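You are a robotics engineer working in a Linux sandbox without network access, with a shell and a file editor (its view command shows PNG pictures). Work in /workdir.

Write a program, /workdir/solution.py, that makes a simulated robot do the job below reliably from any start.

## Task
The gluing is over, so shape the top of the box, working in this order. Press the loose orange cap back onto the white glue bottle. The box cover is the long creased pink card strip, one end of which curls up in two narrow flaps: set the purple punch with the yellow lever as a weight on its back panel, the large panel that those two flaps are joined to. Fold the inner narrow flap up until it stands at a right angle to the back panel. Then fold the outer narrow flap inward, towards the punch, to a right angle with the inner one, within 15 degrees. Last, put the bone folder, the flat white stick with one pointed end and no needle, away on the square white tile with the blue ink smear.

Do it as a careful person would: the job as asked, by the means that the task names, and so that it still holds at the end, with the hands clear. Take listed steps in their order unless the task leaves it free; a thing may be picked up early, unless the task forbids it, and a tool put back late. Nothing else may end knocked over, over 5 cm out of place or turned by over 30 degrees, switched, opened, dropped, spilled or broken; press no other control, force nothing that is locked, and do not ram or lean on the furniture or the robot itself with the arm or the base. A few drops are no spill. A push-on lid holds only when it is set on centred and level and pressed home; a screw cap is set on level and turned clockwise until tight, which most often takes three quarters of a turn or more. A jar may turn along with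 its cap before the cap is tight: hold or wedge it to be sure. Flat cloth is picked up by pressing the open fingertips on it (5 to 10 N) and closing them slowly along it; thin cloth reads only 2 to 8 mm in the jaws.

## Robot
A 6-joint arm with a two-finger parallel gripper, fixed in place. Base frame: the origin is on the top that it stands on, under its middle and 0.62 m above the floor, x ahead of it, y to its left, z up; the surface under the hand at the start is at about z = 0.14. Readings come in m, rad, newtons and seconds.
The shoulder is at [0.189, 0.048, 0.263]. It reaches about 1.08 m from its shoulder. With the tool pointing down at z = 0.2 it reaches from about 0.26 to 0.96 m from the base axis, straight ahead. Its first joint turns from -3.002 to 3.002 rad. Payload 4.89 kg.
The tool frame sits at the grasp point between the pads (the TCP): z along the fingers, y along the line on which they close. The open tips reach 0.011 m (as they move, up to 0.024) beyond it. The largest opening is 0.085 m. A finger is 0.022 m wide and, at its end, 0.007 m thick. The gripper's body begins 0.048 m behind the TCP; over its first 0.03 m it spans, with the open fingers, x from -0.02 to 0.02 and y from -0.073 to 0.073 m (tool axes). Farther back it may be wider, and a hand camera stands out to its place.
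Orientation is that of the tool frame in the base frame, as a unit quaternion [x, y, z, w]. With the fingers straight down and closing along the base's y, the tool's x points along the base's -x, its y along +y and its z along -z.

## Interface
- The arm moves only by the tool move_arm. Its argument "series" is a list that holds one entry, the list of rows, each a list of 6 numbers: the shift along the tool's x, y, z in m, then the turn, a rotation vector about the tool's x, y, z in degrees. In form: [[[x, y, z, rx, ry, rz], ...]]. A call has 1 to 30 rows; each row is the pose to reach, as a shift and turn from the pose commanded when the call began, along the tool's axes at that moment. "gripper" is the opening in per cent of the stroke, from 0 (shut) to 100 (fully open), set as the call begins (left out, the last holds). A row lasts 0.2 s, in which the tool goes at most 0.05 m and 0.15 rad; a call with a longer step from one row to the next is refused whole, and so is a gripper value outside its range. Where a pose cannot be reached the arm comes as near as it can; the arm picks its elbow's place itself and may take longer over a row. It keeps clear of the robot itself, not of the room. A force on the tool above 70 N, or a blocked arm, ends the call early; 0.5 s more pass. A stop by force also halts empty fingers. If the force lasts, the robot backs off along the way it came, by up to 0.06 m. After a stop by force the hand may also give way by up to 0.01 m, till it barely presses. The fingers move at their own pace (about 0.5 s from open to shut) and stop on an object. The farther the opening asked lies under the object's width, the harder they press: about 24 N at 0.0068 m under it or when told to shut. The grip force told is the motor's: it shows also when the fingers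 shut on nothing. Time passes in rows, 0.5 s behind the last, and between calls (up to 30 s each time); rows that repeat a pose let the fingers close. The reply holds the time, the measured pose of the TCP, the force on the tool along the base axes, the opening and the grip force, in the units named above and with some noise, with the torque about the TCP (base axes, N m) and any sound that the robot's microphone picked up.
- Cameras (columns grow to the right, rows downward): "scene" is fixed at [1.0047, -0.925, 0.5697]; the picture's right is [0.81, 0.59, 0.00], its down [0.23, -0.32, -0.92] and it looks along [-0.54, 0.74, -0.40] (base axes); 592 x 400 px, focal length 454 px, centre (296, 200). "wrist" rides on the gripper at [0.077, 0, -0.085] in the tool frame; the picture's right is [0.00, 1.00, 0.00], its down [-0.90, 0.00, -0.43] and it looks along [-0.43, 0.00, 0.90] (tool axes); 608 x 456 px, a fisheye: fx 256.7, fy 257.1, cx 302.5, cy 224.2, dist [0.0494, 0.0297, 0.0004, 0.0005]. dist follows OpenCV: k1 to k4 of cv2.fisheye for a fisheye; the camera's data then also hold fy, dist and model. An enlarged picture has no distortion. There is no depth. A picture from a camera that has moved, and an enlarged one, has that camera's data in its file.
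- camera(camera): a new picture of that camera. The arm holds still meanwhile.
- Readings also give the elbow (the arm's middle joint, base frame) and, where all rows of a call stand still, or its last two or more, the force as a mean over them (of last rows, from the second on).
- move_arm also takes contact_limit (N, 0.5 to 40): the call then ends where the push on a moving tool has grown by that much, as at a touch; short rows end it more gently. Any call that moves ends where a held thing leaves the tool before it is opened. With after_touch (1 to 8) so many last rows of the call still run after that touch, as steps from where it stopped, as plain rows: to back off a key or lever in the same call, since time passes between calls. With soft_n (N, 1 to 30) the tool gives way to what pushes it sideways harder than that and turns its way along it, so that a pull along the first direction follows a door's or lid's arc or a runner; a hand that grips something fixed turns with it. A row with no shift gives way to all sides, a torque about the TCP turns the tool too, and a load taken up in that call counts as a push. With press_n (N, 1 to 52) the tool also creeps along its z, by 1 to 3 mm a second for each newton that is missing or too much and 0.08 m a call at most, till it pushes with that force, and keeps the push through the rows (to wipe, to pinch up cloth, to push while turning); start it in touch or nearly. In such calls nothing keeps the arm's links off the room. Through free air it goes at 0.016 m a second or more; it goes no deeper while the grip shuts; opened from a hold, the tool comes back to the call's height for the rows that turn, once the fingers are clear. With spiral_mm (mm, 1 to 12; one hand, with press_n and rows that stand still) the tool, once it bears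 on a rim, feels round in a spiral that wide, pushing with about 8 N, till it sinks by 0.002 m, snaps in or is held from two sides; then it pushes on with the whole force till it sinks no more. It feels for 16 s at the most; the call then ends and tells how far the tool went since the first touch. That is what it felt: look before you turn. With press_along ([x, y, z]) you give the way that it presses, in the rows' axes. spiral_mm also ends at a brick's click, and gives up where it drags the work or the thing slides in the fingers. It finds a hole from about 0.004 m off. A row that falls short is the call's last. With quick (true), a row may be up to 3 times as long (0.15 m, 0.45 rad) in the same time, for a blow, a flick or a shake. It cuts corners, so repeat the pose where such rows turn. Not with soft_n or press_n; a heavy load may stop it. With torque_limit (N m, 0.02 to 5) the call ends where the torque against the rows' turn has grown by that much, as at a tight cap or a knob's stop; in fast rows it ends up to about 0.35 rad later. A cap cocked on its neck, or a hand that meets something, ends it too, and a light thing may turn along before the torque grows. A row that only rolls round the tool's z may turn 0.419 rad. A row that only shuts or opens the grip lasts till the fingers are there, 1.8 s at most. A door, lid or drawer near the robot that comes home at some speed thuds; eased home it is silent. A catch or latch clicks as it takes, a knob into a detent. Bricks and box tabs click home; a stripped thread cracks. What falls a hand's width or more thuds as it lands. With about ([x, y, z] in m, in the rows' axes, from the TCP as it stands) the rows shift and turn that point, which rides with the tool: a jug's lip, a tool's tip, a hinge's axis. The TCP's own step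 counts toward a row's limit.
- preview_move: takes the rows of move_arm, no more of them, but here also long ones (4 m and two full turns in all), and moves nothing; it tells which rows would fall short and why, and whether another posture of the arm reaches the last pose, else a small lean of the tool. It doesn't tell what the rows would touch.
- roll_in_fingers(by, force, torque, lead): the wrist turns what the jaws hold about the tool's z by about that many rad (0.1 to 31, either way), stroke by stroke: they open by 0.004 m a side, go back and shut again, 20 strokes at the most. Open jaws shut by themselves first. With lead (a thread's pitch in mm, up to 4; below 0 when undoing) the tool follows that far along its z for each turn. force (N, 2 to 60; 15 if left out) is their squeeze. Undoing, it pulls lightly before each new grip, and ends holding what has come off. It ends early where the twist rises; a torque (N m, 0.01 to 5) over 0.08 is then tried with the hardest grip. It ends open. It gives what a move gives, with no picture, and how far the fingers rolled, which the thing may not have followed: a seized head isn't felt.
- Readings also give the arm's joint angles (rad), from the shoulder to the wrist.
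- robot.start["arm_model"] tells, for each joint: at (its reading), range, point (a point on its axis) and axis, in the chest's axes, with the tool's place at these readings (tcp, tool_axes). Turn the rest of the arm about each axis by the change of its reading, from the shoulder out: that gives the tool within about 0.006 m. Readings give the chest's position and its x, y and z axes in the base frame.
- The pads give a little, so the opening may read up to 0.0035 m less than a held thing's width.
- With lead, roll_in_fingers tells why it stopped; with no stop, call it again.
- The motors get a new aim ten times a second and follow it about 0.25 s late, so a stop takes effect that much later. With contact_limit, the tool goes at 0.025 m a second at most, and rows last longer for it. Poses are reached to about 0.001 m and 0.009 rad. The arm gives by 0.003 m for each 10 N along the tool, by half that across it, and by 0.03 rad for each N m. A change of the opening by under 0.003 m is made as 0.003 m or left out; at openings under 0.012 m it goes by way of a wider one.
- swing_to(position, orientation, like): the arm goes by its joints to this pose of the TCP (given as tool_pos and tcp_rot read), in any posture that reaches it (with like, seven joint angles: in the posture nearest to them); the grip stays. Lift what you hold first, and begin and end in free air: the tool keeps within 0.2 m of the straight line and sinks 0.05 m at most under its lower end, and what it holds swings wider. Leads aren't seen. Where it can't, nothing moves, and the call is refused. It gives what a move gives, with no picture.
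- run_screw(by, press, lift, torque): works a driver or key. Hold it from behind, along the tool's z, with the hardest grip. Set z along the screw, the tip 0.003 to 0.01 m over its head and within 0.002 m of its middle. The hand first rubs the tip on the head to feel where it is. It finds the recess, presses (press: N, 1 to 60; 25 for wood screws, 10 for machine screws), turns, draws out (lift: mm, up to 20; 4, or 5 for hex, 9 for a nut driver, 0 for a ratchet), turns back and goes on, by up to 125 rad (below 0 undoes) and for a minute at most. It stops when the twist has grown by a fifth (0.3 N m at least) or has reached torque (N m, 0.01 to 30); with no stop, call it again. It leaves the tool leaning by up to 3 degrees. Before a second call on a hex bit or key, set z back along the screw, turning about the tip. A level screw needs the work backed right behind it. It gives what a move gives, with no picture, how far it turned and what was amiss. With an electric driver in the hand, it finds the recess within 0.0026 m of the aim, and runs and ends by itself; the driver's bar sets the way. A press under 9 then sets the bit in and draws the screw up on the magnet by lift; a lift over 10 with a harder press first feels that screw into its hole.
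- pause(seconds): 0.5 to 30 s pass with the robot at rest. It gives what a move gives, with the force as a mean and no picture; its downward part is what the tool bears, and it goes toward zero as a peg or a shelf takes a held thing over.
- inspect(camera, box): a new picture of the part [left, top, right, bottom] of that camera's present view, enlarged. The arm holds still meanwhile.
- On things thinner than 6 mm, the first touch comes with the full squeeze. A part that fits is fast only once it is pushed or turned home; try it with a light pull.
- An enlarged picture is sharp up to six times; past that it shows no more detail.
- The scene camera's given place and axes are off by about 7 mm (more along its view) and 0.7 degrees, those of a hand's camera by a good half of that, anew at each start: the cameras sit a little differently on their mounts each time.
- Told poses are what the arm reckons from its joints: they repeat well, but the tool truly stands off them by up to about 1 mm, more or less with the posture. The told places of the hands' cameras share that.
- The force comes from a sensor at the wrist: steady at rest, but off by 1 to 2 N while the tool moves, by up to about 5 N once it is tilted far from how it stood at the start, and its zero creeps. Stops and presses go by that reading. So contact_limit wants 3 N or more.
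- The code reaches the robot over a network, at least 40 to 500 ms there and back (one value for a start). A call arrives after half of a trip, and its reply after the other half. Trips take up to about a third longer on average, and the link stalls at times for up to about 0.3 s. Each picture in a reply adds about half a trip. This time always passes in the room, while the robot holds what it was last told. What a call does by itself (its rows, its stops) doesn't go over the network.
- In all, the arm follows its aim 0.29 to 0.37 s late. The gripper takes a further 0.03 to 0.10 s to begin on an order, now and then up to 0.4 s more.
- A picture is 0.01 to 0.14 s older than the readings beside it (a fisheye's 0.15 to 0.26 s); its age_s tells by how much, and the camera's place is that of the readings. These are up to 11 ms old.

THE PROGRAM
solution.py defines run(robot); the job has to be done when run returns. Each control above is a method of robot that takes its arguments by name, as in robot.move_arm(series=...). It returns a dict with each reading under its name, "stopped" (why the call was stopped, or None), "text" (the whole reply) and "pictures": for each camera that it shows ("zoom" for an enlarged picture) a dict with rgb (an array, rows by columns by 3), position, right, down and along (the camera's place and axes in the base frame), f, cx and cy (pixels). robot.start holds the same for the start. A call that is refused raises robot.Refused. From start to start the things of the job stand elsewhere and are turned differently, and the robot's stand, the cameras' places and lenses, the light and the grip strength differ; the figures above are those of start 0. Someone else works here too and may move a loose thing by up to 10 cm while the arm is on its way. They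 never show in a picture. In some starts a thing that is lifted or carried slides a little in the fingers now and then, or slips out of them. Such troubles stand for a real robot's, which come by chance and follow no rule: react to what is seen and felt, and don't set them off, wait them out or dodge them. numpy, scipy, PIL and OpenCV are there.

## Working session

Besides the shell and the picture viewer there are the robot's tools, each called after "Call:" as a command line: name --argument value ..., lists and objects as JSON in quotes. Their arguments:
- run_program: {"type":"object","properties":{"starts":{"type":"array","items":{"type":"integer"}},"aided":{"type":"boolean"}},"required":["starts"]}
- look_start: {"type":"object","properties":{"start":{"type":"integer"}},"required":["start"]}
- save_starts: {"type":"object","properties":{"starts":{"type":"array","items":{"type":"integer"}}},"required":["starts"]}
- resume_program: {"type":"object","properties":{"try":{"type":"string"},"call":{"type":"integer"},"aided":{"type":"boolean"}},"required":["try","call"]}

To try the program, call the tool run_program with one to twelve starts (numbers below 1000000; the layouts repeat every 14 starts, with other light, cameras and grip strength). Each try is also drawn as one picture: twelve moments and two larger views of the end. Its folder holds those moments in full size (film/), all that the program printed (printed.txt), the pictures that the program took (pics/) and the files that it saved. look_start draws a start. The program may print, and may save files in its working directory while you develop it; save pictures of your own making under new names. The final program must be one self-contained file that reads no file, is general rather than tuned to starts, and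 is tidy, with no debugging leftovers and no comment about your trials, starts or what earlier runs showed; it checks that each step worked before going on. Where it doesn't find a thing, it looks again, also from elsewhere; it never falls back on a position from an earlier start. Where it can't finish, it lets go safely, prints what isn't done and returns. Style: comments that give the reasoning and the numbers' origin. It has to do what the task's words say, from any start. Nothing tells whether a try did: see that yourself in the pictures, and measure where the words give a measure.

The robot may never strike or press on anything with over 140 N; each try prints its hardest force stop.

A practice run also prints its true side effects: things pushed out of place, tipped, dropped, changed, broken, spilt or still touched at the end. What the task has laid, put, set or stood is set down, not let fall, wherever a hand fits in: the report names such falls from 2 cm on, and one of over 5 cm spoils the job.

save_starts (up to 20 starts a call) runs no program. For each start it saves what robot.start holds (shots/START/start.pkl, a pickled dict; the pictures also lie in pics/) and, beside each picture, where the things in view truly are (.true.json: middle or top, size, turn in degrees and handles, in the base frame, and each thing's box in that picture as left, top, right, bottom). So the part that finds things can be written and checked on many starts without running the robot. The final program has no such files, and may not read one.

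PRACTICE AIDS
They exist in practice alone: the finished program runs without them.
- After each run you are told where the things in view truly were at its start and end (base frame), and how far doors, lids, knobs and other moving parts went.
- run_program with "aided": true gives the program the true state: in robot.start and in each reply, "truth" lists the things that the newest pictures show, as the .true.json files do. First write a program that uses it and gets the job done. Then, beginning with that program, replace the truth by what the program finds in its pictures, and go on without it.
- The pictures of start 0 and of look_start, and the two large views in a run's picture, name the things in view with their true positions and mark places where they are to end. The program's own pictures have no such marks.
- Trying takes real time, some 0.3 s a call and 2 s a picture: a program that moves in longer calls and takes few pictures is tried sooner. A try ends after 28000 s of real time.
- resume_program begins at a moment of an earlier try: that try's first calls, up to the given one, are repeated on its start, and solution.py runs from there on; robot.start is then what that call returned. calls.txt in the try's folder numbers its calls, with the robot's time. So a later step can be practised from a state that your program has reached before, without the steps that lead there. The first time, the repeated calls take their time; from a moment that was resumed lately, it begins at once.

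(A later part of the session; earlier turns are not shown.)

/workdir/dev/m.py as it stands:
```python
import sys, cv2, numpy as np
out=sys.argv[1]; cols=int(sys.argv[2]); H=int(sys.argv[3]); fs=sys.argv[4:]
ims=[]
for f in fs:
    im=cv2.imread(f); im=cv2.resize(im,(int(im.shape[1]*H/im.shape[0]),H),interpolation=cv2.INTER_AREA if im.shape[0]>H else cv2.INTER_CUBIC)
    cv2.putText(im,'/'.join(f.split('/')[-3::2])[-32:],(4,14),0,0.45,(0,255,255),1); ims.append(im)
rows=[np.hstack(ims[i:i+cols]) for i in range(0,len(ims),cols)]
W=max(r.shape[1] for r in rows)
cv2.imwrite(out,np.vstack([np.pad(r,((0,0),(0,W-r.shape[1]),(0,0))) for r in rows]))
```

Call:
run_program --starts '[0,1,2,3,4,5,6,7,8,9,10,11]' --aided true

```text
start 0: the program ran to its end; ended at 44 s after 21 calls; force stops 0; side effects: none; picture: runs/006_start0/film.png
truly, at the start (base frame, m): glue bottle middle [0.727, -0.264, 0.206], turned 100.0 degrees; corner punch middle [0.685, -0.376, 0.155], turned -34.0 degrees; box cover back panel top [0.65, -0.47, 0.141], turned 90.0 degrees; box top flap middle [0.588, -0.47, 0.147], turned to 21.9 degrees (shut 90.0, open 0.0); flowered closing flap middle [0.569, -0.47, 0.166], turned to 57.0 degrees (shut 90.0, open 0.0); bone folder middle [0.707, -0.532, 0.143], turned -177.0 degrees; ink mixing tile middle [0.547, -0.067, 0.144], turned -98.0 degrees; cork piercing mat middle [0.41, -0.335, 0.143], turned 2.0 degrees; gift card blank middle [0.343, -0.2, 0.14], turned 2.0 degrees; gift card blank middle [0.411, -0.196, 0.14], turned -3.0 degrees; gift card blank middle [0.479, -0.2, 0.14], turned 1.0 degrees
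truly, at the end (base frame, m): glue bottle middle [0.727, -0.264, 0.206], turned 100.0 degrees; corner punch middle [0.685, -0.376, 0.155], turned -34.0 degrees; box cover back panel top [0.65, -0.47, 0.141], turned 90.0 degrees; box top flap middle [0.588, -0.47, 0.147], turned to 21.9 degrees (shut 90.0, open 0.0); flowered closing flap middle [0.569, -0.47, 0.166], turned to 57.0 degrees (shut 90.0, open 0.0); bone folder middle [0.707, -0.532, 0.143], turned -177.0 degrees; ink mixing tile middle [0.547, -0.067, 0.144], turned -98.0 degrees; corner punch lever middle [0.7, -0.353, 0.174], turned to -0.0 degrees (shut 0.0, open 30.0); glue bottle cap middle [0.8, -0.35, 0.155], turned 0.0 degrees; box bottom flap middle [0.713, -0.47, 0.142], turned to 5.4 degrees (shut 90.0, open 0.0); box cover middle [0.65, -0.47, 0.14], turned 90.0 degrees; box front flap middle [0.775, -0.47, 0.157], turned to 12.0 degrees (shut 90.0, open 0.0); gift card blank middle [0.547, -0.196, 0.14], turned 4.0 degrees; paper scrap middle [0.788, -0.141, 0.141], its own corners [[0.782, -0.15, 0.143], [0.796, -0.148, 0.141], [0.794, -0.132, 0.142], [0.78, -0.134, 0.141]], 100% lying open; spray bottle cap middle [0.822, -0.094, 0.246], turned 150.0 degrees; spray button middle [0.822, -0.094, 0.248], slid to -0.0 (shut 0.0, open 0.006)
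truly, parts that move: box top flap turns from 90 (shut) to 0 (open) degrees: 21.9 at the start, 21.9 to 21.9 on the way, 21.9 at the end; flowered closing flap turns from 90 (shut) to 0 (open) degrees: 57 at the start, 57 to 57 on the way, 57 at the end; spray button slides from 0 (shut) to 6 (open) mm: -0 at the start, -0 to -0 on the way, -0 at the end; corner punch lever turns from 0 (shut) to 30 (open) degrees: -0 at the start, -0 to -0 on the way, -0 at the end; box front flap turns from 90 (shut) to 0 (open) degrees: 12 at the start, 12 to 12 on the way, 12 at the end; box bottom flap turns from 90 (shut) to 0 (open) degrees: 5.4 at the start, 5.4 to 5.4 on the way, 5.4 at the end

start 1: the program ran to its end; ended at 35 s after 21 calls; force stops 0; side effects: none; picture: runs/006_start1/film.png
truly, at the start (base frame, m): glue bottle middle [0.83, -0.22, 0.206], turned -159.0 degrees; corner punch middle [0.68, -0.315, 0.155], turned -28.0 degrees; box cover back panel top [0.7, -0.47, 0.141], turned 90.0 degrees; box top flap middle [0.638, -0.47, 0.147], turned to 21.9 degrees (shut 90.0, open 0.0); flowered closing flap middle [0.619, -0.47, 0.166], turned to 57.0 degrees (shut 90.0, open 0.0); bone folder middle [0.894, -0.586, 0.143], turned 148.0 degrees; ink mixing tile middle [0.599, -0.051, 0.144], turned -86.0 degrees; cork piercing mat middle [0.46, -0.335, 0.143], turned 2.0 degrees; corner punch lever middle [0.693, -0.291, 0.174], turned to -0.0 degrees (shut 0.0, open 30.0); gift card blank middle [0.529, -0.2, 0.14], turned 1.0 degrees; gift card blank middle [0.461, -0.196, 0.14], turned -3.0 degrees; gift card blank middle [0.597, -0.196, 0.14], turned 4.0 degrees; gift card blank middle [0.393, -0.2, 0.14], turned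 2.0 degrees; box cover middle [0.7, -0.47, 0.14], turned 90.0 degrees; box bottom flap middle [0.763, -0.47, 0.142], turned to 5.4 degrees (shut 90.0, open 0.0); greeting card front middle [0.419, -0.065, 0.161], turned to 32.0 degrees (shut 0.0, open 180.0)
truly, at the end (base frame, m): glue bottle middle [0.83, -0.22, 0.206], turned -159.0 degrees; corner punch middle [0.68, -0.315, 0.155], turned -28.0 degrees; box cover back panel top [0.7, -0.47, 0.141], turned 90.0 degrees; box top flap middle [0.638, -0.47, 0.147], turned to 21.9 degrees (shut 90.0, open 0.0); flowered closing flap middle [0.619, -0.47, 0.166], turned to 57.0 degrees (shut 90.0, open 0.0); bone folder middle [0.894, -0.586, 0.143], turned 148.0 degrees; ink mixing tile middle [0.599, -0.051, 0.144], turned -86.0 degrees; corner punch lever middle [0.693, -0.291, 0.174], turned to -0.0 degrees (shut 0.0, open 30.0); gift card blank middle [0.597, -0.196, 0.14], turned 4.0 degrees; box cover middle [0.7, -0.47, 0.14], turned 90.0 degrees; glue bottle cap middle [0.85, -0.35, 0.155], turned 0.0 degrees; box bottom flap middle [0.763, -0.47, 0.142], turned to 5.4 degrees (shut 90.0, open 0.0); gift card blank middle [0.529, -0.2, 0.14], turned 1.0 degrees; box front flap middle [0.825, -0.47, 0.157], turned to 12.0 degrees (shut 90.0, open 0.0); cork piercing mat middle [0.46, -0.335, 0.143], turned 2.0 degrees; wet wipe pack middle [0.772, -0.102, 0.15]
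truly, parts that move: box top flap turns from 90 (shut) to 0 (open) degrees: 21.9 at the start, 21.9 to 21.9 on the way, 21.9 at the end; flowered closing flap turns from 90 (shut) to 0 (open) degrees: 57 at the start, 57 to 57 on the way, 57 at the end; corner punch lever turns from 0 (shut) to 30 (open) degrees: -0 at the start, -0 to -0 on the way, -0 at the end; box bottom flap turns from 90 (shut) to 0 (open) degrees: 5.4 at the start, 5.4 to 5.4 on the way, 5.4 at the end; greeting card front turns from 0 (shut) to 180 (open) degrees: 32 at the start, 32 to 32 on the way, 32 at the end; spray button slides from 0 (shut) to 6 (open) mm: -0 at the start, -0 to -0 on the way, -0 at the end; box front flap turns from 90 (shut) to 0 (open) degrees: 12 at the start, 12 to 12 on the way, 12 at the end

start 2: the program ran to its end; ended at 41 s after 21 calls; force stops 0; side effects: none; picture: runs/006_start2/film.png
truly, at the start (base frame, m): glue bottle middle [0.738, -0.22, 0.206], turned -10.0 degrees; corner punch middle [0.631, -0.233, 0.155], turned -153.0 degrees; box cover back panel top [0.65, -0.47, 0.141], turned 90.0 degrees; box top flap middle [0.588, -0.47, 0.147], turned to 21.9 degrees (shut 90.0, open 0.0); flowered closing flap middle [0.569, -0.47, 0.166], turned to 57.0 degrees (shut 90.0, open 0.0); bone folder middle [0.553, -0.523, 0.143], turned 88.0 degrees; ink mixing tile middle [0.484, -0.094, 0.144], turned -13.0 degrees; corner punch lever middle [0.643, -0.257, 0.174], turned to -0.0 degrees (shut 0.0, open 30.0); gift card blank middle [0.547, -0.196, 0.14], turned 4.0 degrees; gift card blank middle [0.479, -0.2, 0.14], turned 1.0 degrees; cork piercing mat middle [0.41, -0.335, 0.143], turned 2.0 degrees;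 gift card blank middle [0.411, -0.196, 0.14], turned -3.0 degrees; box cover middle [0.65, -0.47, 0.14], turned 90.0 degrees; gift card blank middle [0.343, -0.2, 0.14], turned 2.0 degrees; wet wipe pack middle [0.722, -0.102, 0.15]; glue bottle cap middle [0.8, -0.35, 0.155], turned 0.0 degrees
truly, at the end (base frame, m): glue bottle middle [0.738, -0.22, 0.206], turned -10.0 degrees; corner punch middle [0.631, -0.233, 0.155], turned -153.0 degrees; box cover back panel top [0.65, -0.47, 0.141], turned 90.0 degrees; box top flap middle [0.588, -0.47, 0.147], turned to 21.9 degrees (shut 90.0, open 0.0); flowered closing flap middle [0.569, -0.47, 0.166], turned to 57.0 degrees (shut 90.0, open 0.0); bone folder middle [0.553, -0.523, 0.143], turned 88.0 degrees; ink mixing tile middle [0.484, -0.094, 0.144], turned -13.0 degrees; corner punch lever middle [0.643, -0.257, 0.174], turned to -0.0 degrees (shut 0.0, open 30.0); gift card blank middle [0.547, -0.196, 0.14], turned 4.0 degrees; wet wipe pack middle [0.722, -0.102, 0.15]; gift card blank middle [0.479, -0.2, 0.14], turned 1.0 degrees; spray bottle cap middle [0.822, -0.094, 0.246], turned 150.0 degrees; paper scrap middle [0.788, -0.141, 0.141], its own corners [[0.782, -0.15, 0.143], [0.796, -0.148, 0.141], [0.794, -0.132, 0.142], [0.78, -0.134, 0.141]], 100% lying open; glue bottle cap middle [0.8, -0.35, 0.155], turned 0.0 degrees; small spray bottle middle [0.822, -0.094, 0.191], turned 150.0 degrees; gift card blank middle [0.411, -0.196, 0.14], turned -3.0 degrees
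truly, parts that move: box top flap turns from 90 (shut) to 0 (open) degrees: 21.9 at the start, 21.9 to 21.9 on the way, 21.9 at the end; flowered closing flap turns from 90 (shut) to 0 (open) degrees: 57 at the start, 57 to 57 on the way, 57 at the end; corner punch lever turns from 0 (shut) to 30 (open) degrees: -0 at the start, -0 to -0 on the way, -0 at the end; spray button slides from 0 (shut) to 6 (open) mm: -0 at the start, -0 to -0 on the way, -0 at the end; box front flap turns from 90 (shut) to 0 (open) degrees: 12 at the start, 12 to 12 on the way, 12 at the end; box bottom flap turns from 90 (shut) to 0 (open) degrees: 5.4 at the start, 5.4 to 5.4 on the way, 5.4 at the end

start 3: the program ran to its end; ended at 31 s after 21 calls; force stops 0; side effects: none; picture: runs/006_start3/film.png
truly, at the start (base frame, m): glue bottle middle [0.726, -0.328, 0.206], turned -48.0 degrees; corner punch middle [0.676, -0.228, 0.155], turned 45.0 degrees; box cover back panel top [0.65, -0.47, 0.141], turned 90.0 degrees; box top flap middle [0.588, -0.47, 0.147], turned to 21.9 degrees (shut 90.0, open 0.0); flowered closing flap middle [0.569, -0.47, 0.166], turned to 57.0 degrees (shut 90.0, open 0.0); bone folder middle [0.784, -0.608, 0.143], turned -60.0 degrees; ink mixing tile middle [0.534, -0.083, 0.144], turned 12.0 degrees; corner punch lever middle [0.657, -0.209, 0.174], turned to -0.0 degrees (shut 0.0, open 30.0); gift card blank middle [0.547, -0.196, 0.14], turned 4.0 degrees; spray bottle cap middle [0.822, -0.094, 0.246], turned 150.0 degrees; spray button middle [0.822, -0.094, 0.248], slid to -0.0 (shut 0.0, open 0.006); gift card blank middle [0.479, -0.2, 0.14], turned 1.0 degrees; wet wipe pack middle [0.722, -0.102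, 0.15]; gift card blank middle [0.411, -0.196, 0.14], turned -3.0 degrees; small spray bottle middle [0.822, -0.094, 0.191], turned 150.0 degrees; word sticker middle [0.749, 0.024, 0.177], turned -19.0 degrees
truly, at the end (base frame, m): glue bottle middle [0.726, -0.328, 0.206], turned -48.0 degrees; corner punch middle [0.676, -0.228, 0.155], turned 45.0 degrees; box cover back panel top [0.65, -0.47, 0.141], turned 90.0 degrees; box top flap middle [0.588, -0.47, 0.147], turned to 21.9 degrees (shut 90.0, open 0.0); flowered closing flap middle [0.569, -0.47, 0.166], turned to 57.0 degrees (shut 90.0, open 0.0); bone folder middle [0.784, -0.608, 0.143], turned -60.0 degrees; ink mixing tile middle [0.534, -0.083, 0.144], turned 12.0 degrees; corner punch lever middle [0.657, -0.209, 0.174], turned to -0.0 degrees (shut 0.0, open 30.0); spray bottle cap middle [0.822, -0.094, 0.246], turned 150.0 degrees; wet wipe pack middle [0.722, -0.102, 0.15]; gift card blank middle [0.547, -0.196, 0.14], turned 4.0 degrees; paper scrap middle [0.788, -0.141, 0.141], its own corners [[0.782, -0.15, 0.143], [0.796, -0.148, 0.141], [0.794, -0.132, 0.142], [0.78, -0.134, 0.141]], 100% lying open; glue bottle cap middle [0.8, -0.35, 0.155], turned 0.0 degrees; small spray bottle middle [0.822, -0.094, 0.191], turned 150.0 degrees; gift card blank middle [0.479, -0.2, 0.14], turned 1.0 degrees; word sticker middle [0.773, -0.026, 0.154], turned -19.0 degrees
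truly, parts that move: box top flap turns from 90 (shut) to 0 (open) degrees: 21.9 at the start, 21.9 to 21.9 on the way, 21.9 at the end; flowered closing flap turns from 90 (shut) to 0 (open) degrees: 57 at the start, 57 to 57 on the way, 57 at the end; corner punch lever turns from 0 (shut) to 30 (open) degrees: -0 at the start, -0 to -0 on the way, -0 at the end; spray button slides from 0 (shut) to 6 (open) mm: -0 at the start, -0 to -0 on the way, -0 at the end; box front flap turns from 90 (shut) to 0 (open) degrees: 12 at the start, 12 to 12 on the way, 12 at the end; box bottom flap turns from 90 (shut) to 0 (open) degrees: 5.4 at the start, 5.4 to 5.4 on the way, 5.4 at the end

start 4: the program ran to its end; ended at 36 s after 21 calls; force stops 0; side effects: none; picture: runs/006_start4/film.png
truly, at the start (base frame, m): glue bottle middle [0.685, -0.231, 0.206], turned -59.0 degrees; corner punch middle [0.679, -0.332, 0.155], turned 127.0 degrees; box cover back panel top [0.65, -0.47, 0.141], turned 90.0 degrees; box top flap middle [0.588, -0.47, 0.147], turned to 21.9 degrees (shut 90.0, open 0.0); flowered closing flap middle [0.569, -0.47, 0.166], turned to 57.0 degrees (shut 90.0, open 0.0); bone folder middle [0.549, -0.467, 0.143], turned -120.0 degrees; ink mixing tile middle [0.562, -0.1, 0.144], turned 76.0 degrees; greeting card front middle [0.369, -0.065, 0.161], turned to 32.0 degrees (shut 0.0, open 180.0); folded greeting card middle [0.375, -0.065, 0.14], turned 3.0 degrees; gift card blank middle [0.411, -0.196, 0.14], turned -3.0 degrees; gift card blank middle [0.479, -0.2, 0.14], turned 1.0 degrees; gift card blank middle [0.547, -0.196, 0.14], turned 4.0 degrees; gift card blank middle [0.343, -0.2, 0.14], turned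 2.0 degrees; ink blending tool middle [0.49, 0.055, 0.172], turned 0.0 degrees; rubber stamp middle [0.415, 0.055, 0.167], turned -6.0 degrees; rubber stamp middle [0.345, 0.055, 0.167], turned 4.0 degrees
truly, at the end (base frame, m): glue bottle middle [0.685, -0.231, 0.206], turned -59.0 degrees; corner punch middle [0.679, -0.332, 0.155], turned 127.0 degrees; box cover back panel top [0.65, -0.47, 0.141], turned 90.0 degrees; box top flap middle [0.588, -0.47, 0.147], turned to 21.9 degrees (shut 90.0, open 0.0); flowered closing flap middle [0.569, -0.47, 0.166], turned to 57.0 degrees (shut 90.0, open 0.0); bone folder middle [0.549, -0.467, 0.143], turned -120.0 degrees; ink mixing tile middle [0.562, -0.1, 0.144], turned 76.0 degrees; corner punch lever middle [0.657, -0.348, 0.174], turned to -0.0 degrees (shut 0.0, open 30.0); glue bottle cap middle [0.8, -0.35, 0.155], turned 0.0 degrees; box bottom flap middle [0.713, -0.47, 0.142], turned to 5.4 degrees (shut 90.0, open 0.0); box cover middle [0.65, -0.47, 0.14], turned 90.0 degrees; box front flap middle [0.775, -0.47, 0.157], turned to 12.0 degrees (shut 90.0, open 0.0); gift card blank middle [0.547, -0.196, 0.14], turned 4.0 degrees; paper scrap middle [0.788, -0.141, 0.141], its own corners [[0.782, -0.15, 0.143], [0.796, -0.148, 0.141], [0.794, -0.132, 0.142], [0.78, -0.134, 0.141]], 100% lying open; wet wipe pack middle [0.722, -0.102, 0.15]; spray bottle cap middle [0.822, -0.094, 0.246], turned 150.0 degrees
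truly, parts that move: box top flap turns from 90 (shut) to 0 (open) degrees: 21.9 at the start, 21.9 to 21.9 on the way, 21.9 at the end; flowered closing flap turns from 90 (shut) to 0 (open) degrees: 57 at the start, 57 to 57 on the way, 57 at the end; greeting card front turns from 0 (shut) to 180 (open) degrees: 32 at the start, 32 to 32 on the way, 32 at the end; corner punch lever turns from 0 (shut) to 30 (open) degrees: -0 at the start, -0 to -0 on the way, -0 at the end; spray button slides from 0 (shut) to 6 (open) mm: -0 at the start, -0 to -0 on the way, -0 at the end; box front flap turns from 90 (shut) to 0 (open) degrees: 12 at the start, 12 to 12 on the way, 12 at the end; box bottom flap turns from 90 (shut) to 0 (open) degrees: 5.4 at the start, 5.4 to 5.4 on the way, 5.4 at the end

start 5: the program ran to its end; ended at 33 s after 21 calls; force stops 0; side effects: none; picture: runs/006_start5/film.png
truly, at the start (base frame, m): glue bottle middle [0.67, -0.235, 0.206], turned -136.0 degrees; corner punch middle [0.648, -0.37, 0.155], turned -154.0 degrees; box cover back panel top [0.65, -0.47, 0.141], turned 90.0 degrees; box top flap middle [0.588, -0.47, 0.147], turned to 21.9 degrees (shut 90.0, open 0.0); flowered closing flap middle [0.569, -0.47, 0.166], turned to 57.0 degrees (shut 90.0, open 0.0); bone folder middle [0.678, -0.607, 0.143], turned -39.0 degrees; ink mixing tile middle [0.547, -0.083, 0.144], turned -22.0 degrees; cork piercing mat middle [0.41, -0.335, 0.143], turned 2.0 degrees; gift card blank middle [0.343, -0.2, 0.14], turned 2.0 degrees; gift card blank middle [0.411, -0.196, 0.14], turned -3.0 degrees
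truly, at the end (base frame, m): glue bottle middle [0.67, -0.235, 0.206], turned -136.0 degrees; corner punch middle [0.648, -0.37, 0.155], turned -154.0 degrees; box cover back panel top [0.65, -0.47, 0.141], turned 90.0 degrees; box top flap middle [0.588, -0.47, 0.147], turned to 21.9 degrees (shut 90.0, open 0.0); flowered closing flap middle [0.569, -0.47, 0.166], turned to 57.0 degrees (shut 90.0, open 0.0); bone folder middle [0.678, -0.607, 0.143], turned -39.0 degrees; ink mixing tile middle [0.547, -0.083, 0.144], turned -22.0 degrees; corner punch lever middle [0.66, -0.394, 0.174], turned to -0.0 degrees (shut 0.0, open 30.0); box cover middle [0.65, -0.47, 0.14], turned 90.0 degrees; box bottom flap middle [0.713, -0.47, 0.142], turned to 5.4 degrees (shut 90.0, open 0.0); glue bottle cap middle [0.8, -0.35, 0.155], turned 0.0 degrees; box front flap middle [0.775, -0.47, 0.157], turned to 12.0 degrees (shut 90.0, open 0.0); gift card blank middle [0.547, -0.196, 0.14], turned 4.0 degrees; cork piercing mat middle [0.41, -0.335, 0.143], turned 2.0 degrees; gift card blank middle [0.479, -0.2, 0.14], turned 1.0 degrees; paper scrap middle [0.788, -0.141, 0.141], its own corners [[0.782, -0.15, 0.143], [0.796, -0.148, 0.141], [0.794, -0.132, 0.142], [0.78, -0.134, 0.141]], 100% lying open
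truly, parts that move: box top flap turns from 90 (shut) to 0 (open) degrees: 21.9 at the start, 21.9 to 21.9 on the way, 21.9 at the end; flowered closing flap turns from 90 (shut) to 0 (open) degrees: 57 at the start, 57 to 57 on the way, 57 at the end; spray button slides from 0 (shut) to 6 (open) mm: -0 at the start, -0 to -0 on the way, -0 at the end; corner punch lever turns from 0 (shut) to 30 (open) degrees: -0 at the start, -0 to -0 on the way, -0 at the end; box front flap turns from 90 (shut) to 0 (open) degrees: 12 at the start, 12 to 12 on the way, 12 at the end; box bottom flap turns from 90 (shut) to 0 (open) degrees: 5.4 at the start, 5.4 to 5.4 on the way, 5.4 at the end

start 6: the program ran to its end; ended at 36 s after 21 calls; force stops 0; side effects: none; picture: runs/006_start6/film.png
truly, at the start (base frame, m): glue bottle middle [0.714, -0.268, 0.206], turned -151.0 degrees; corner punch middle [0.632, -0.273, 0.155], turned -152.0 degrees; box cover back panel top [0.65, -0.47, 0.141], turned 90.0 degrees; box top flap middle [0.588, -0.47, 0.147], turned to 21.9 degrees (shut 90.0, open 0.0); flowered closing flap middle [0.569, -0.47, 0.166], turned to 57.0 degrees (shut 90.0, open 0.0); bone folder middle [0.591, -0.546, 0.143], turned 2.0 degrees; ink mixing tile middle [0.564, -0.095, 0.144], turned -37.0 degrees; cork piercing mat middle [0.41, -0.335, 0.143], turned 2.0 degrees; gift card blank middle [0.343, -0.2, 0.14], turned 2.0 degrees
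truly, at the end (base frame, m): glue bottle middle [0.714, -0.268, 0.206], turned -151.0 degrees; corner punch middle [0.632, -0.273, 0.155], turned -152.0 degrees; box cover back panel top [0.65, -0.47, 0.141], turned 90.0 degrees; box top flap middle [0.588, -0.47, 0.147], turned to 21.9 degrees (shut 90.0, open 0.0); flowered closing flap middle [0.569, -0.47, 0.166], turned to 57.0 degrees (shut 90.0, open 0.0); bone folder middle [0.591, -0.546, 0.143], turned 2.0 degrees; ink mixing tile middle [0.564, -0.095, 0.144], turned -37.0 degrees; corner punch lever middle [0.645, -0.297, 0.174], turned to -0.0 degrees (shut 0.0, open 30.0); gift card blank middle [0.547, -0.196, 0.14], turned 4.0 degrees; glue bottle cap middle [0.8, -0.35, 0.155], turned 0.0 degrees; gift card blank middle [0.479, -0.2, 0.14], turned 1.0 degrees; wet wipe pack middle [0.722, -0.102, 0.15]; box cover middle [0.65, -0.47, 0.14], turned 90.0 degrees; paper scrap middle [0.788, -0.141, 0.141], its own corners [[0.782, -0.15, 0.143], [0.796, -0.148, 0.141], [0.794, -0.132, 0.142], [0.78, -0.134, 0.141]], 100% lying open; spray bottle cap middle [0.822, -0.094, 0.246], turned 150.0 degrees; spray button middle [0.822, -0.094, 0.248], slid to -0.0 (shut 0.0, open 0.006)
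truly, parts that move: box top flap turns from 90 (shut) to 0 (open) degrees: 21.9 at the start, 21.9 to 21.9 on the way, 21.9 at the end; flowered closing flap turns from 90 (shut) to 0 (open) degrees: 57 at the start, 57 to 57 on the way, 57 at the end; corner punch lever turns from 0 (shut) to 30 (open) degrees: -0 at the start, -0 to -0 on the way, -0 at the end; spray button slides from 0 (shut) to 6 (open) mm: -0 at the start, -0 to -0 on the way, -0 at the end; box front flap turns from 90 (shut) to 0 (open) degrees: 12 at the start, 12 to 12 on the way, 12 at the end; box bottom flap turns from 90 (shut) to 0 (open) degrees: 5.4 at the start, 5.4 to 5.4 on the way, 5.4 at the end

start 7: the program ran to its end; ended at 33 s after 21 calls; force stops 0; side effects: none; picture: runs/006_start7/film.png
truly, at the start (base frame, m): glue bottle middle [0.806, -0.222, 0.206], turned -41.0 degrees; corner punch middle [0.668, -0.351, 0.155], turned 87.0 degrees; box cover back panel top [0.65, -0.47, 0.141], turned 90.0 degrees; box top flap middle [0.588, -0.47, 0.147], turned to 21.9 degrees (shut 90.0, open 0.0); flowered closing flap middle [0.569, -0.47, 0.166], turned to 57.0 degrees (shut 90.0, open 0.0); bone folder middle [0.656, -0.56, 0.143], turned -154.0 degrees; ink mixing tile middle [0.456, -0.088, 0.144], turned -9.0 degrees; cork piercing mat middle [0.41, -0.335, 0.143], turned 2.0 degrees; gift card blank middle [0.343, -0.2, 0.14], turned 2.0 degrees
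truly, at the end (base frame, m): glue bottle middle [0.806, -0.222, 0.206], turned -41.0 degrees; corner punch middle [0.668, -0.351, 0.155], turned 87.0 degrees; box cover back panel top [0.65, -0.47, 0.141], turned 90.0 degrees; box top flap middle [0.588, -0.47, 0.147], turned to 21.9 degrees (shut 90.0, open 0.0); flowered closing flap middle [0.569, -0.47, 0.166], turned to 57.0 degrees (shut 90.0, open 0.0); bone folder middle [0.656, -0.56, 0.143], turned -154.0 degrees; ink mixing tile middle [0.456, -0.088, 0.144], turned -9.0 degrees; corner punch lever middle [0.641, -0.35, 0.174], turned to -0.0 degrees (shut 0.0, open 30.0); glue bottle cap middle [0.8, -0.35, 0.155], turned 0.0 degrees; box cover middle [0.65, -0.47, 0.14], turned 90.0 degrees; box bottom flap middle [0.713, -0.47, 0.142], turned to 5.4 degrees (shut 90.0, open 0.0); box front flap middle [0.775, -0.47, 0.157], turned to 12.0 degrees (shut 90.0, open 0.0); gift card blank middle [0.547, -0.196, 0.14], turned 4.0 degrees; paper scrap middle [0.788, -0.141, 0.141], its own corners [[0.782, -0.15, 0.143], [0.796, -0.148, 0.141], [0.794, -0.132, 0.142], [0.78, -0.134, 0.141]], 100% lying open; gift card blank middle [0.479, -0.2, 0.14], turned 1.0 degrees; wet wipe pack middle [0.722, -0.102, 0.15]
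truly, parts that move: box top flap turns from 90 (shut) to 0 (open) degrees: 21.9 at the start, 21.9 to 21.9 on the way, 21.9 at the end; flowered closing flap turns from 90 (shut) to 0 (open) degrees: 57 at the start, 57 to 57 on the way, 57 at the end; corner punch lever turns from 0 (shut) to 30 (open) degrees: -0 at the start, -0 to -0 on the way, -0 at the end; spray button slides from 0 (shut) to 6 (open) mm: -0 at the start, -0 to -0 on the way, -0 at the end; box front flap turns from 90 (shut) to 0 (open) degrees: 12 at the start, 12 to 12 on the way, 12 at the end; box bottom flap turns from 90 (shut) to 0 (open) degrees: 5.4 at the start, 5.4 to 5.4 on the way, 5.4 at the end

start 8: the program ran to its end; ended at 37 s after 21 calls; force stops 0; side effects: none; picture: runs/006_start8/film.png
truly, at the start (base frame, m): glue bottle middle [0.731, -0.398, 0.206], turned -23.0 degrees; corner punch middle [0.701, -0.218, 0.155], turned 100.0 degrees; box cover back panel top [0.7, -0.47, 0.141], turned 90.0 degrees; box top flap middle [0.638, -0.47, 0.147], turned to 21.9 degrees (shut 90.0, open 0.0); flowered closing flap middle [0.619, -0.47, 0.166], turned to 57.0 degrees (shut 90.0, open 0.0); bone folder middle [0.771, -0.611, 0.143], turned 20.0 degrees; ink mixing tile middle [0.598, -0.069, 0.144], turned -35.0 degrees
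truly, at the end (base frame, m): glue bottle middle [0.731, -0.398, 0.206], turned -23.0 degrees; corner punch middle [0.701, -0.218, 0.155], turned 100.0 degrees; box cover back panel top [0.7, -0.47, 0.141], turned 90.0 degrees; box top flap middle [0.638, -0.47, 0.147], turned to 21.9 degrees (shut 90.0, open 0.0); flowered closing flap middle [0.619, -0.47, 0.166], turned to 57.0 degrees (shut 90.0, open 0.0); bone folder middle [0.771, -0.611, 0.143], turned 20.0 degrees; ink mixing tile middle [0.598, -0.069, 0.144], turned -35.0 degrees; corner punch lever middle [0.674, -0.223, 0.174], turned to -0.0 degrees (shut 0.0, open 30.0); gift card blank middle [0.597, -0.196, 0.14], turned 4.0 degrees; wet wipe pack middle [0.772, -0.102, 0.15]; spray bottle cap middle [0.872, -0.094, 0.246], turned 150.0 degrees; spray button middle [0.872, -0.094, 0.248], slid to -0.0 (shut 0.0, open 0.006); paper scrap middle [0.838, -0.141, 0.141], its own corners [[0.832, -0.15, 0.143], [0.846, -0.148, 0.141], [0.844, -0.132, 0.142], [0.83, -0.134, 0.141]], 100% lying open; gift card blank middle [0.529, -0.2, 0.14], turned 1.0 degrees; small spray bottle middle [0.872, -0.094, 0.191], turned 150.0 degrees; glue bottle cap middle [0.85, -0.35, 0.155], turned 0.0 degrees
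truly, parts that move: box top flap turns from 90 (shut) to 0 (open) degrees: 21.9 at the start, 21.9 to 21.9 on the way, 21.9 at the end; flowered closing flap turns from 90 (shut) to 0 (open) degrees: 57 at the start, 57 to 57 on the way, 57 at the end; corner punch lever turns from 0 (shut) to 30 (open) degrees: -0 at the start, -0 to -0 on the way, -0 at the end; greeting card front turns from 0 (shut) to 180 (open) degrees: 32 at the start, 32 to 32 on the way, 32 at the end; spray button slides from 0 (shut) to 6 (open) mm: -0 at the start, -0 to -0 on the way, -0 at the end; box bottom flap turns from 90 (shut) to 0 (open) degrees: 5.4 at the start, 5.4 to 5.4 on the way, 5.4 at the end; box front flap turns from 90 (shut) to 0 (open) degrees: 12 at the start, 12 to 12 on the way, 12 at the end

start 9: the program ran to its end; ended at 39 s after 21 calls; force stops 0; side effects: none; picture: runs/006_start9/film.png
truly, at the start (base frame, m): glue bottle middle [0.661, -0.379, 0.206], turned 134.0 degrees; corner punch middle [0.693, -0.302, 0.155], turned -99.0 degrees; box cover back panel top [0.7, -0.47, 0.141], turned 90.0 degrees; box top flap middle [0.638, -0.47, 0.147], turned to 21.9 degrees (shut 90.0, open 0.0); flowered closing flap middle [0.619, -0.47, 0.166], turned to 57.0 degrees (shut 90.0, open 0.0); bone folder middle [0.646, -0.607, 0.143], turned -38.0 degrees; ink mixing tile middle [0.537, -0.054, 0.144], turned -86.0 degrees; cork piercing mat middle [0.46, -0.335, 0.143], turned 2.0 degrees; gift card blank middle [0.393, -0.2, 0.14], turned 2.0 degrees; gift card blank middle [0.461, -0.196, 0.14], turned -3.0 degrees; gift card blank middle [0.529, -0.2, 0.14], turned 1.0 degrees
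truly, at the end (base frame, m): glue bottle middle [0.661, -0.379, 0.206], turned 134.0 degrees; corner punch middle [0.693, -0.302, 0.155], turned -99.0 degrees; box cover back panel top [0.7, -0.47, 0.141], turned 90.0 degrees; box top flap middle [0.638, -0.47, 0.147], turned to 21.9 degrees (shut 90.0, open 0.0); flowered closing flap middle [0.619, -0.47, 0.166], turned to 57.0 degrees (shut 90.0, open 0.0); bone folder middle [0.646, -0.607, 0.143], turned -38.0 degrees; ink mixing tile middle [0.537, -0.054, 0.144], turned -86.0 degrees; corner punch lever middle [0.72, -0.306, 0.174], turned to -0.0 degrees (shut 0.0, open 30.0); gift card blank middle [0.597, -0.196, 0.14], turned 4.0 degrees; glue bottle cap middle [0.85, -0.35, 0.155], turned 0.0 degrees; box cover middle [0.7, -0.47, 0.14], turned 90.0 degrees; box bottom flap middle [0.763, -0.47, 0.142], turned to 5.4 degrees (shut 90.0, open 0.0); gift card blank middle [0.529, -0.2, 0.14], turned 1.0 degrees; box front flap middle [0.825, -0.47, 0.157], turned to 12.0 degrees (shut 90.0, open 0.0); wet wipe pack middle [0.772, -0.102, 0.15]; paper scrap middle [0.838, -0.141, 0.141], its own corners [[0.832, -0.15, 0.143], [0.846, -0.148, 0.141], [0.844, -0.132, 0.142], [0.83, -0.134, 0.141]], 100% lying open
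truly, parts that move: box top flap turns from 90 (shut) to 0 (open) degrees: 21.9 at the start, 21.9 to 21.9 on the way, 21.9 at the end; flowered closing flap turns from 90 (shut) to 0 (open) degrees: 57 at the start, 57 to 57 on the way, 57 at the end; corner punch lever turns from 0 (shut) to 30 (open) degrees: -0 at the start, -0 to -0 on the way, -0 at the end; greeting card front turns from 0 (shut) to 180 (open) degrees: 32 at the start, 32 to 32 on the way, 32 at the end; spray button slides from 0 (shut) to 6 (open) mm: -0 at the start, -0 to -0 on the way, -0 at the end; box bottom flap turns from 90 (shut) to 0 (open) degrees: 5.4 at the start, 5.4 to 5.4 on the way, 5.4 at the end; box front flap turns from 90 (shut) to 0 (open) degrees: 12 at the start, 12 to 12 on the way, 12 at the end

start 10: the program ran to its end; ended at 32 s after 21 calls; force stops 0; side effects: none; picture: runs/006_start10/film.png
truly, at the start (base frame, m): glue bottle middle [0.765, -0.254, 0.206], turned -4.0 degrees; corner punch middle [0.663, -0.249, 0.155], turned 180.0 degrees; box cover back panel top [0.65, -0.47, 0.141], turned 90.0 degrees; box top flap middle [0.588, -0.47, 0.147], turned to 21.9 degrees (shut 90.0, open 0.0); flowered closing flap middle [0.569, -0.47, 0.166], turned to 57.0 degrees (shut 90.0, open 0.0); bone folder middle [0.842, -0.576, 0.143], turned 53.0 degrees; ink mixing tile middle [0.482, -0.094, 0.144], turned -179.0 degrees; cork piercing mat middle [0.41, -0.335, 0.143], turned 2.0 degrees; gift card blank middle [0.343, -0.2, 0.14], turned 2.0 degrees; gift card blank middle [0.411, -0.196, 0.14], turned -3.0 degrees; gift card blank middle [0.479, -0.2, 0.14], turned 1.0 degrees
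truly, at the end (base frame, m): glue bottle middle [0.765, -0.254, 0.206], turned -4.0 degrees; corner punch middle [0.663, -0.249, 0.155], turned 180.0 degrees; box cover back panel top [0.65, -0.47, 0.141], turned 90.0 degrees; box top flap middle [0.588, -0.47, 0.147], turned to 21.9 degrees (shut 90.0, open 0.0); flowered closing flap middle [0.569, -0.47, 0.166], turned to 57.0 degrees (shut 90.0, open 0.0); bone folder middle [0.842, -0.576, 0.143], turned 53.0 degrees; ink mixing tile middle [0.482, -0.094, 0.144], turned -179.0 degrees; corner punch lever middle [0.663, -0.276, 0.174], turned to -0.0 degrees (shut 0.0, open 30.0); gift card blank middle [0.547, -0.196, 0.14], turned 4.0 degrees; wet wipe pack middle [0.722, -0.102, 0.15]; glue bottle cap middle [0.8, -0.35, 0.155], turned 0.0 degrees; spray bottle cap middle [0.822, -0.094, 0.246], turned 150.0 degrees; paper scrap middle [0.788, -0.141, 0.141], its own corners [[0.782, -0.15, 0.143], [0.796, -0.148, 0.141], [0.794, -0.132, 0.142], [0.78, -0.134, 0.141]], 100% lying open; gift card blank middle [0.479, -0.2, 0.14], turned 1.0 degrees; small spray bottle middle [0.822, -0.094, 0.191], turned 150.0 degrees; box cover middle [0.65, -0.47, 0.14], turned 90.0 degrees
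truly, parts that move: box top flap turns from 90 (shut) to 0 (open) degrees: 21.9 at the start, 21.9 to 21.9 on the way, 21.9 at the end; flowered closing flap turns from 90 (shut) to 0 (open) degrees: 57 at the start, 57 to 57 on the way, 57 at the end; corner punch lever turns from 0 (shut) to 30 (open) degrees: -0 at the start, -0 to -0 on the way, -0 at the end; spray button slides from 0 (shut) to 6 (open) mm: -0 at the start, -0 to -0 on the way, -0 at the end; box front flap turns from 90 (shut) to 0 (open) degrees: 12 at the start, 12 to 12 on the way, 12 at the end; box bottom flap turns from 90 (shut) to 0 (open) degrees: 5.4 at the start, 5.4 to 5.4 on the way, 5.4 at the end

start 11: the program ran to its end; ended at 35 s after 21 calls; force stops 0; side effects: none; picture: runs/006_start11/film.png
truly, at the start (base frame, m): glue bottle middle [0.681, -0.221, 0.206], turned -20.0 degrees; corner punch middle [0.737, -0.388, 0.155], turned 12.0 degrees; box cover back panel top [0.7, -0.47, 0.141], turned 90.0 degrees; box top flap middle [0.638, -0.47, 0.147], turned to 21.9 degrees (shut 90.0, open 0.0); flowered closing flap middle [0.619, -0.47, 0.166], turned to 57.0 degrees (shut 90.0, open 0.0); bone folder middle [0.76, -0.542, 0.143], turned 12.0 degrees; ink mixing tile middle [0.561, -0.087, 0.144], turned 164.0 degrees; gift card blank middle [0.461, -0.196, 0.14], turned -3.0 degrees; gift card blank middle [0.393, -0.2, 0.14], turned 2.0 degrees; cork piercing mat middle [0.46, -0.335, 0.143], turned 2.0 degrees; gift card blank middle [0.529, -0.2, 0.14], turned 1.0 degrees; greeting card front middle [0.419, -0.065, 0.161], turned to 32.0 degrees (shut 0.0, open 180.0); folded greeting card middle [0.425, -0.065, 0.14],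 turned 3.0 degrees; gift card blank middle [0.597, -0.196, 0.14], turned 4.0 degrees; corner punch lever middle [0.732, -0.361, 0.174], turned to -0.0 degrees (shut 0.0, open 30.0); rubber stamp middle [0.465, 0.055, 0.167], turned -6.0 degrees
truly, at the end (base frame, m): glue bottle middle [0.681, -0.221, 0.206], turned -20.0 degrees; corner punch middle [0.737, -0.388, 0.155], turned 12.0 degrees; box cover back panel top [0.7, -0.47, 0.141], turned 90.0 degrees; box top flap middle [0.638, -0.47, 0.147], turned to 21.9 degrees (shut 90.0, open 0.0); flowered closing flap middle [0.619, -0.47, 0.166], turned to 57.0 degrees (shut 90.0, open 0.0); bone folder middle [0.76, -0.542, 0.143], turned 12.0 degrees; ink mixing tile middle [0.561, -0.087, 0.144], turned 164.0 degrees; corner punch lever middle [0.732, -0.361, 0.174], turned to -0.0 degrees (shut 0.0, open 30.0); box bottom flap middle [0.763, -0.47, 0.142], turned to 5.4 degrees (shut 90.0, open 0.0); box cover middle [0.7, -0.47, 0.14], turned 90.0 degrees; glue bottle cap middle [0.85, -0.35, 0.155], turned 0.0 degrees; box front flap middle [0.825, -0.47, 0.157], turned to 12.0 degrees (shut 90.0, open 0.0); gift card blank middle [0.597, -0.196, 0.14], turned 4.0 degrees; paper scrap middle [0.838, -0.141, 0.141], its own corners [[0.832, -0.15, 0.143], [0.846, -0.148, 0.141], [0.844, -0.132, 0.142], [0.83, -0.134, 0.141]], 100% lying open; cork piercing mat middle [0.46, -0.335, 0.143], turned 2.0 degrees; gift card blank middle [0.529, -0.2, 0.14], turned 1.0 degrees
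truly, parts that move: box top flap turns from 90 (shut) to 0 (open) degrees: 21.9 at the start, 21.9 to 21.9 on the way, 21.9 at the end; flowered closing flap turns from 90 (shut) to 0 (open) degrees: 57 at the start, 57 to 57 on the way, 57 at the end; greeting card front turns from 0 (shut) to 180 (open) degrees: 32 at the start, 32 to 32 on the way, 32 at the end; corner punch lever turns from 0 (shut) to 30 (open) degrees: -0 at the start, -0 to -0 on the way, -0 at the end; spray button slides from 0 (shut) to 6 (open) mm: -0 at the start, -0 to -0 on the way, -0 at the end; box bottom flap turns from 90 (shut) to 0 (open) degrees: 5.4 at the start, 5.4 to 5.4 on the way, 5.4 at the end; box front flap turns from 90 (shut) to 0 (open) degrees: 12 at the start, 12 to 12 on the way, 12 at the end
```

```bash
cd /workdir; ls runs; ls runs/006*; grep -h . runs/0{06,07,08,09,10,11,12,13,14,15,16,17}*/printed.txt
```

```text
002_start0
003_start0
004_start0
005_start0
006_start0
006_start1
006_start10
006_start11
006_start2
006_start3
006_start4
006_start5
006_start6
006_start7
006_start8
006_start9
runs/006_start0:
calls.txt
film
film.png
log.pkl
pics
printed.txt
solution.py

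runs/006_start1:
calls.txt
film
film.png
log.pkl
pics
printed.txt
solution.py

runs/006_start10:
calls.txt
film
film.png
log.pkl
pics
printed.txt
solution.py

runs/006_start11:
calls.txt
film
film.png
log.pkl
pics
printed.txt
solution.py

runs/006_start2:
calls.txt
film
film.png
log.pkl
pics
printed.txt
solution.py

runs/006_start3:
calls.txt
film
film.png
log.pkl
pics
printed.txt
solution.py

runs/006_start4:
calls.txt
film
film.png
log.pkl
pics
printed.txt
solution.py

runs/006_start5:
calls.txt
film
film.png
log.pkl
pics
printed.txt
solution.py

runs/006_start6:
calls.txt
film
film.png
log.pkl
pics
printed.txt
solution.py

runs/006_start7:
calls.txt
film
film.png
log.pkl
pics
printed.txt
solution.py

runs/006_start8:
calls.txt
film
film.png
log.pkl
pics
printed.txt
solution.py

runs/006_start9:
calls.txt
film
film.png
log.pkl
pics
printed.txt
solution.pygrep: runs/007*/printed.txt: No such file or directory
grep: runs/008*/printed.txt: No such file or directory
grep: runs/009*/printed.txt: No such file or directory
grep: runs/010*/printed.txt: No such file or directory
grep: runs/011*/printed.txt: No such file or directory
grep: runs/012*/printed.txt: No such file or directory
grep: runs/013*/printed.txt: No such file or directory
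grep: runs/014*/printed.txt: No such file or directory
grep: runs/015*/printed.txt: No such file or directory
grep: runs/016*/printed.txt: No such file or directory
grep: runs/017*/printed.txt: No such file or directory
```

```bash
cd /workdir; grep . runs/006*/printed.txt; python3 dev/m.py dev/a.png 4 330 $(ls runs/006_start2/pics/*.png | tail -n +3)
```

```text
(no output)
```

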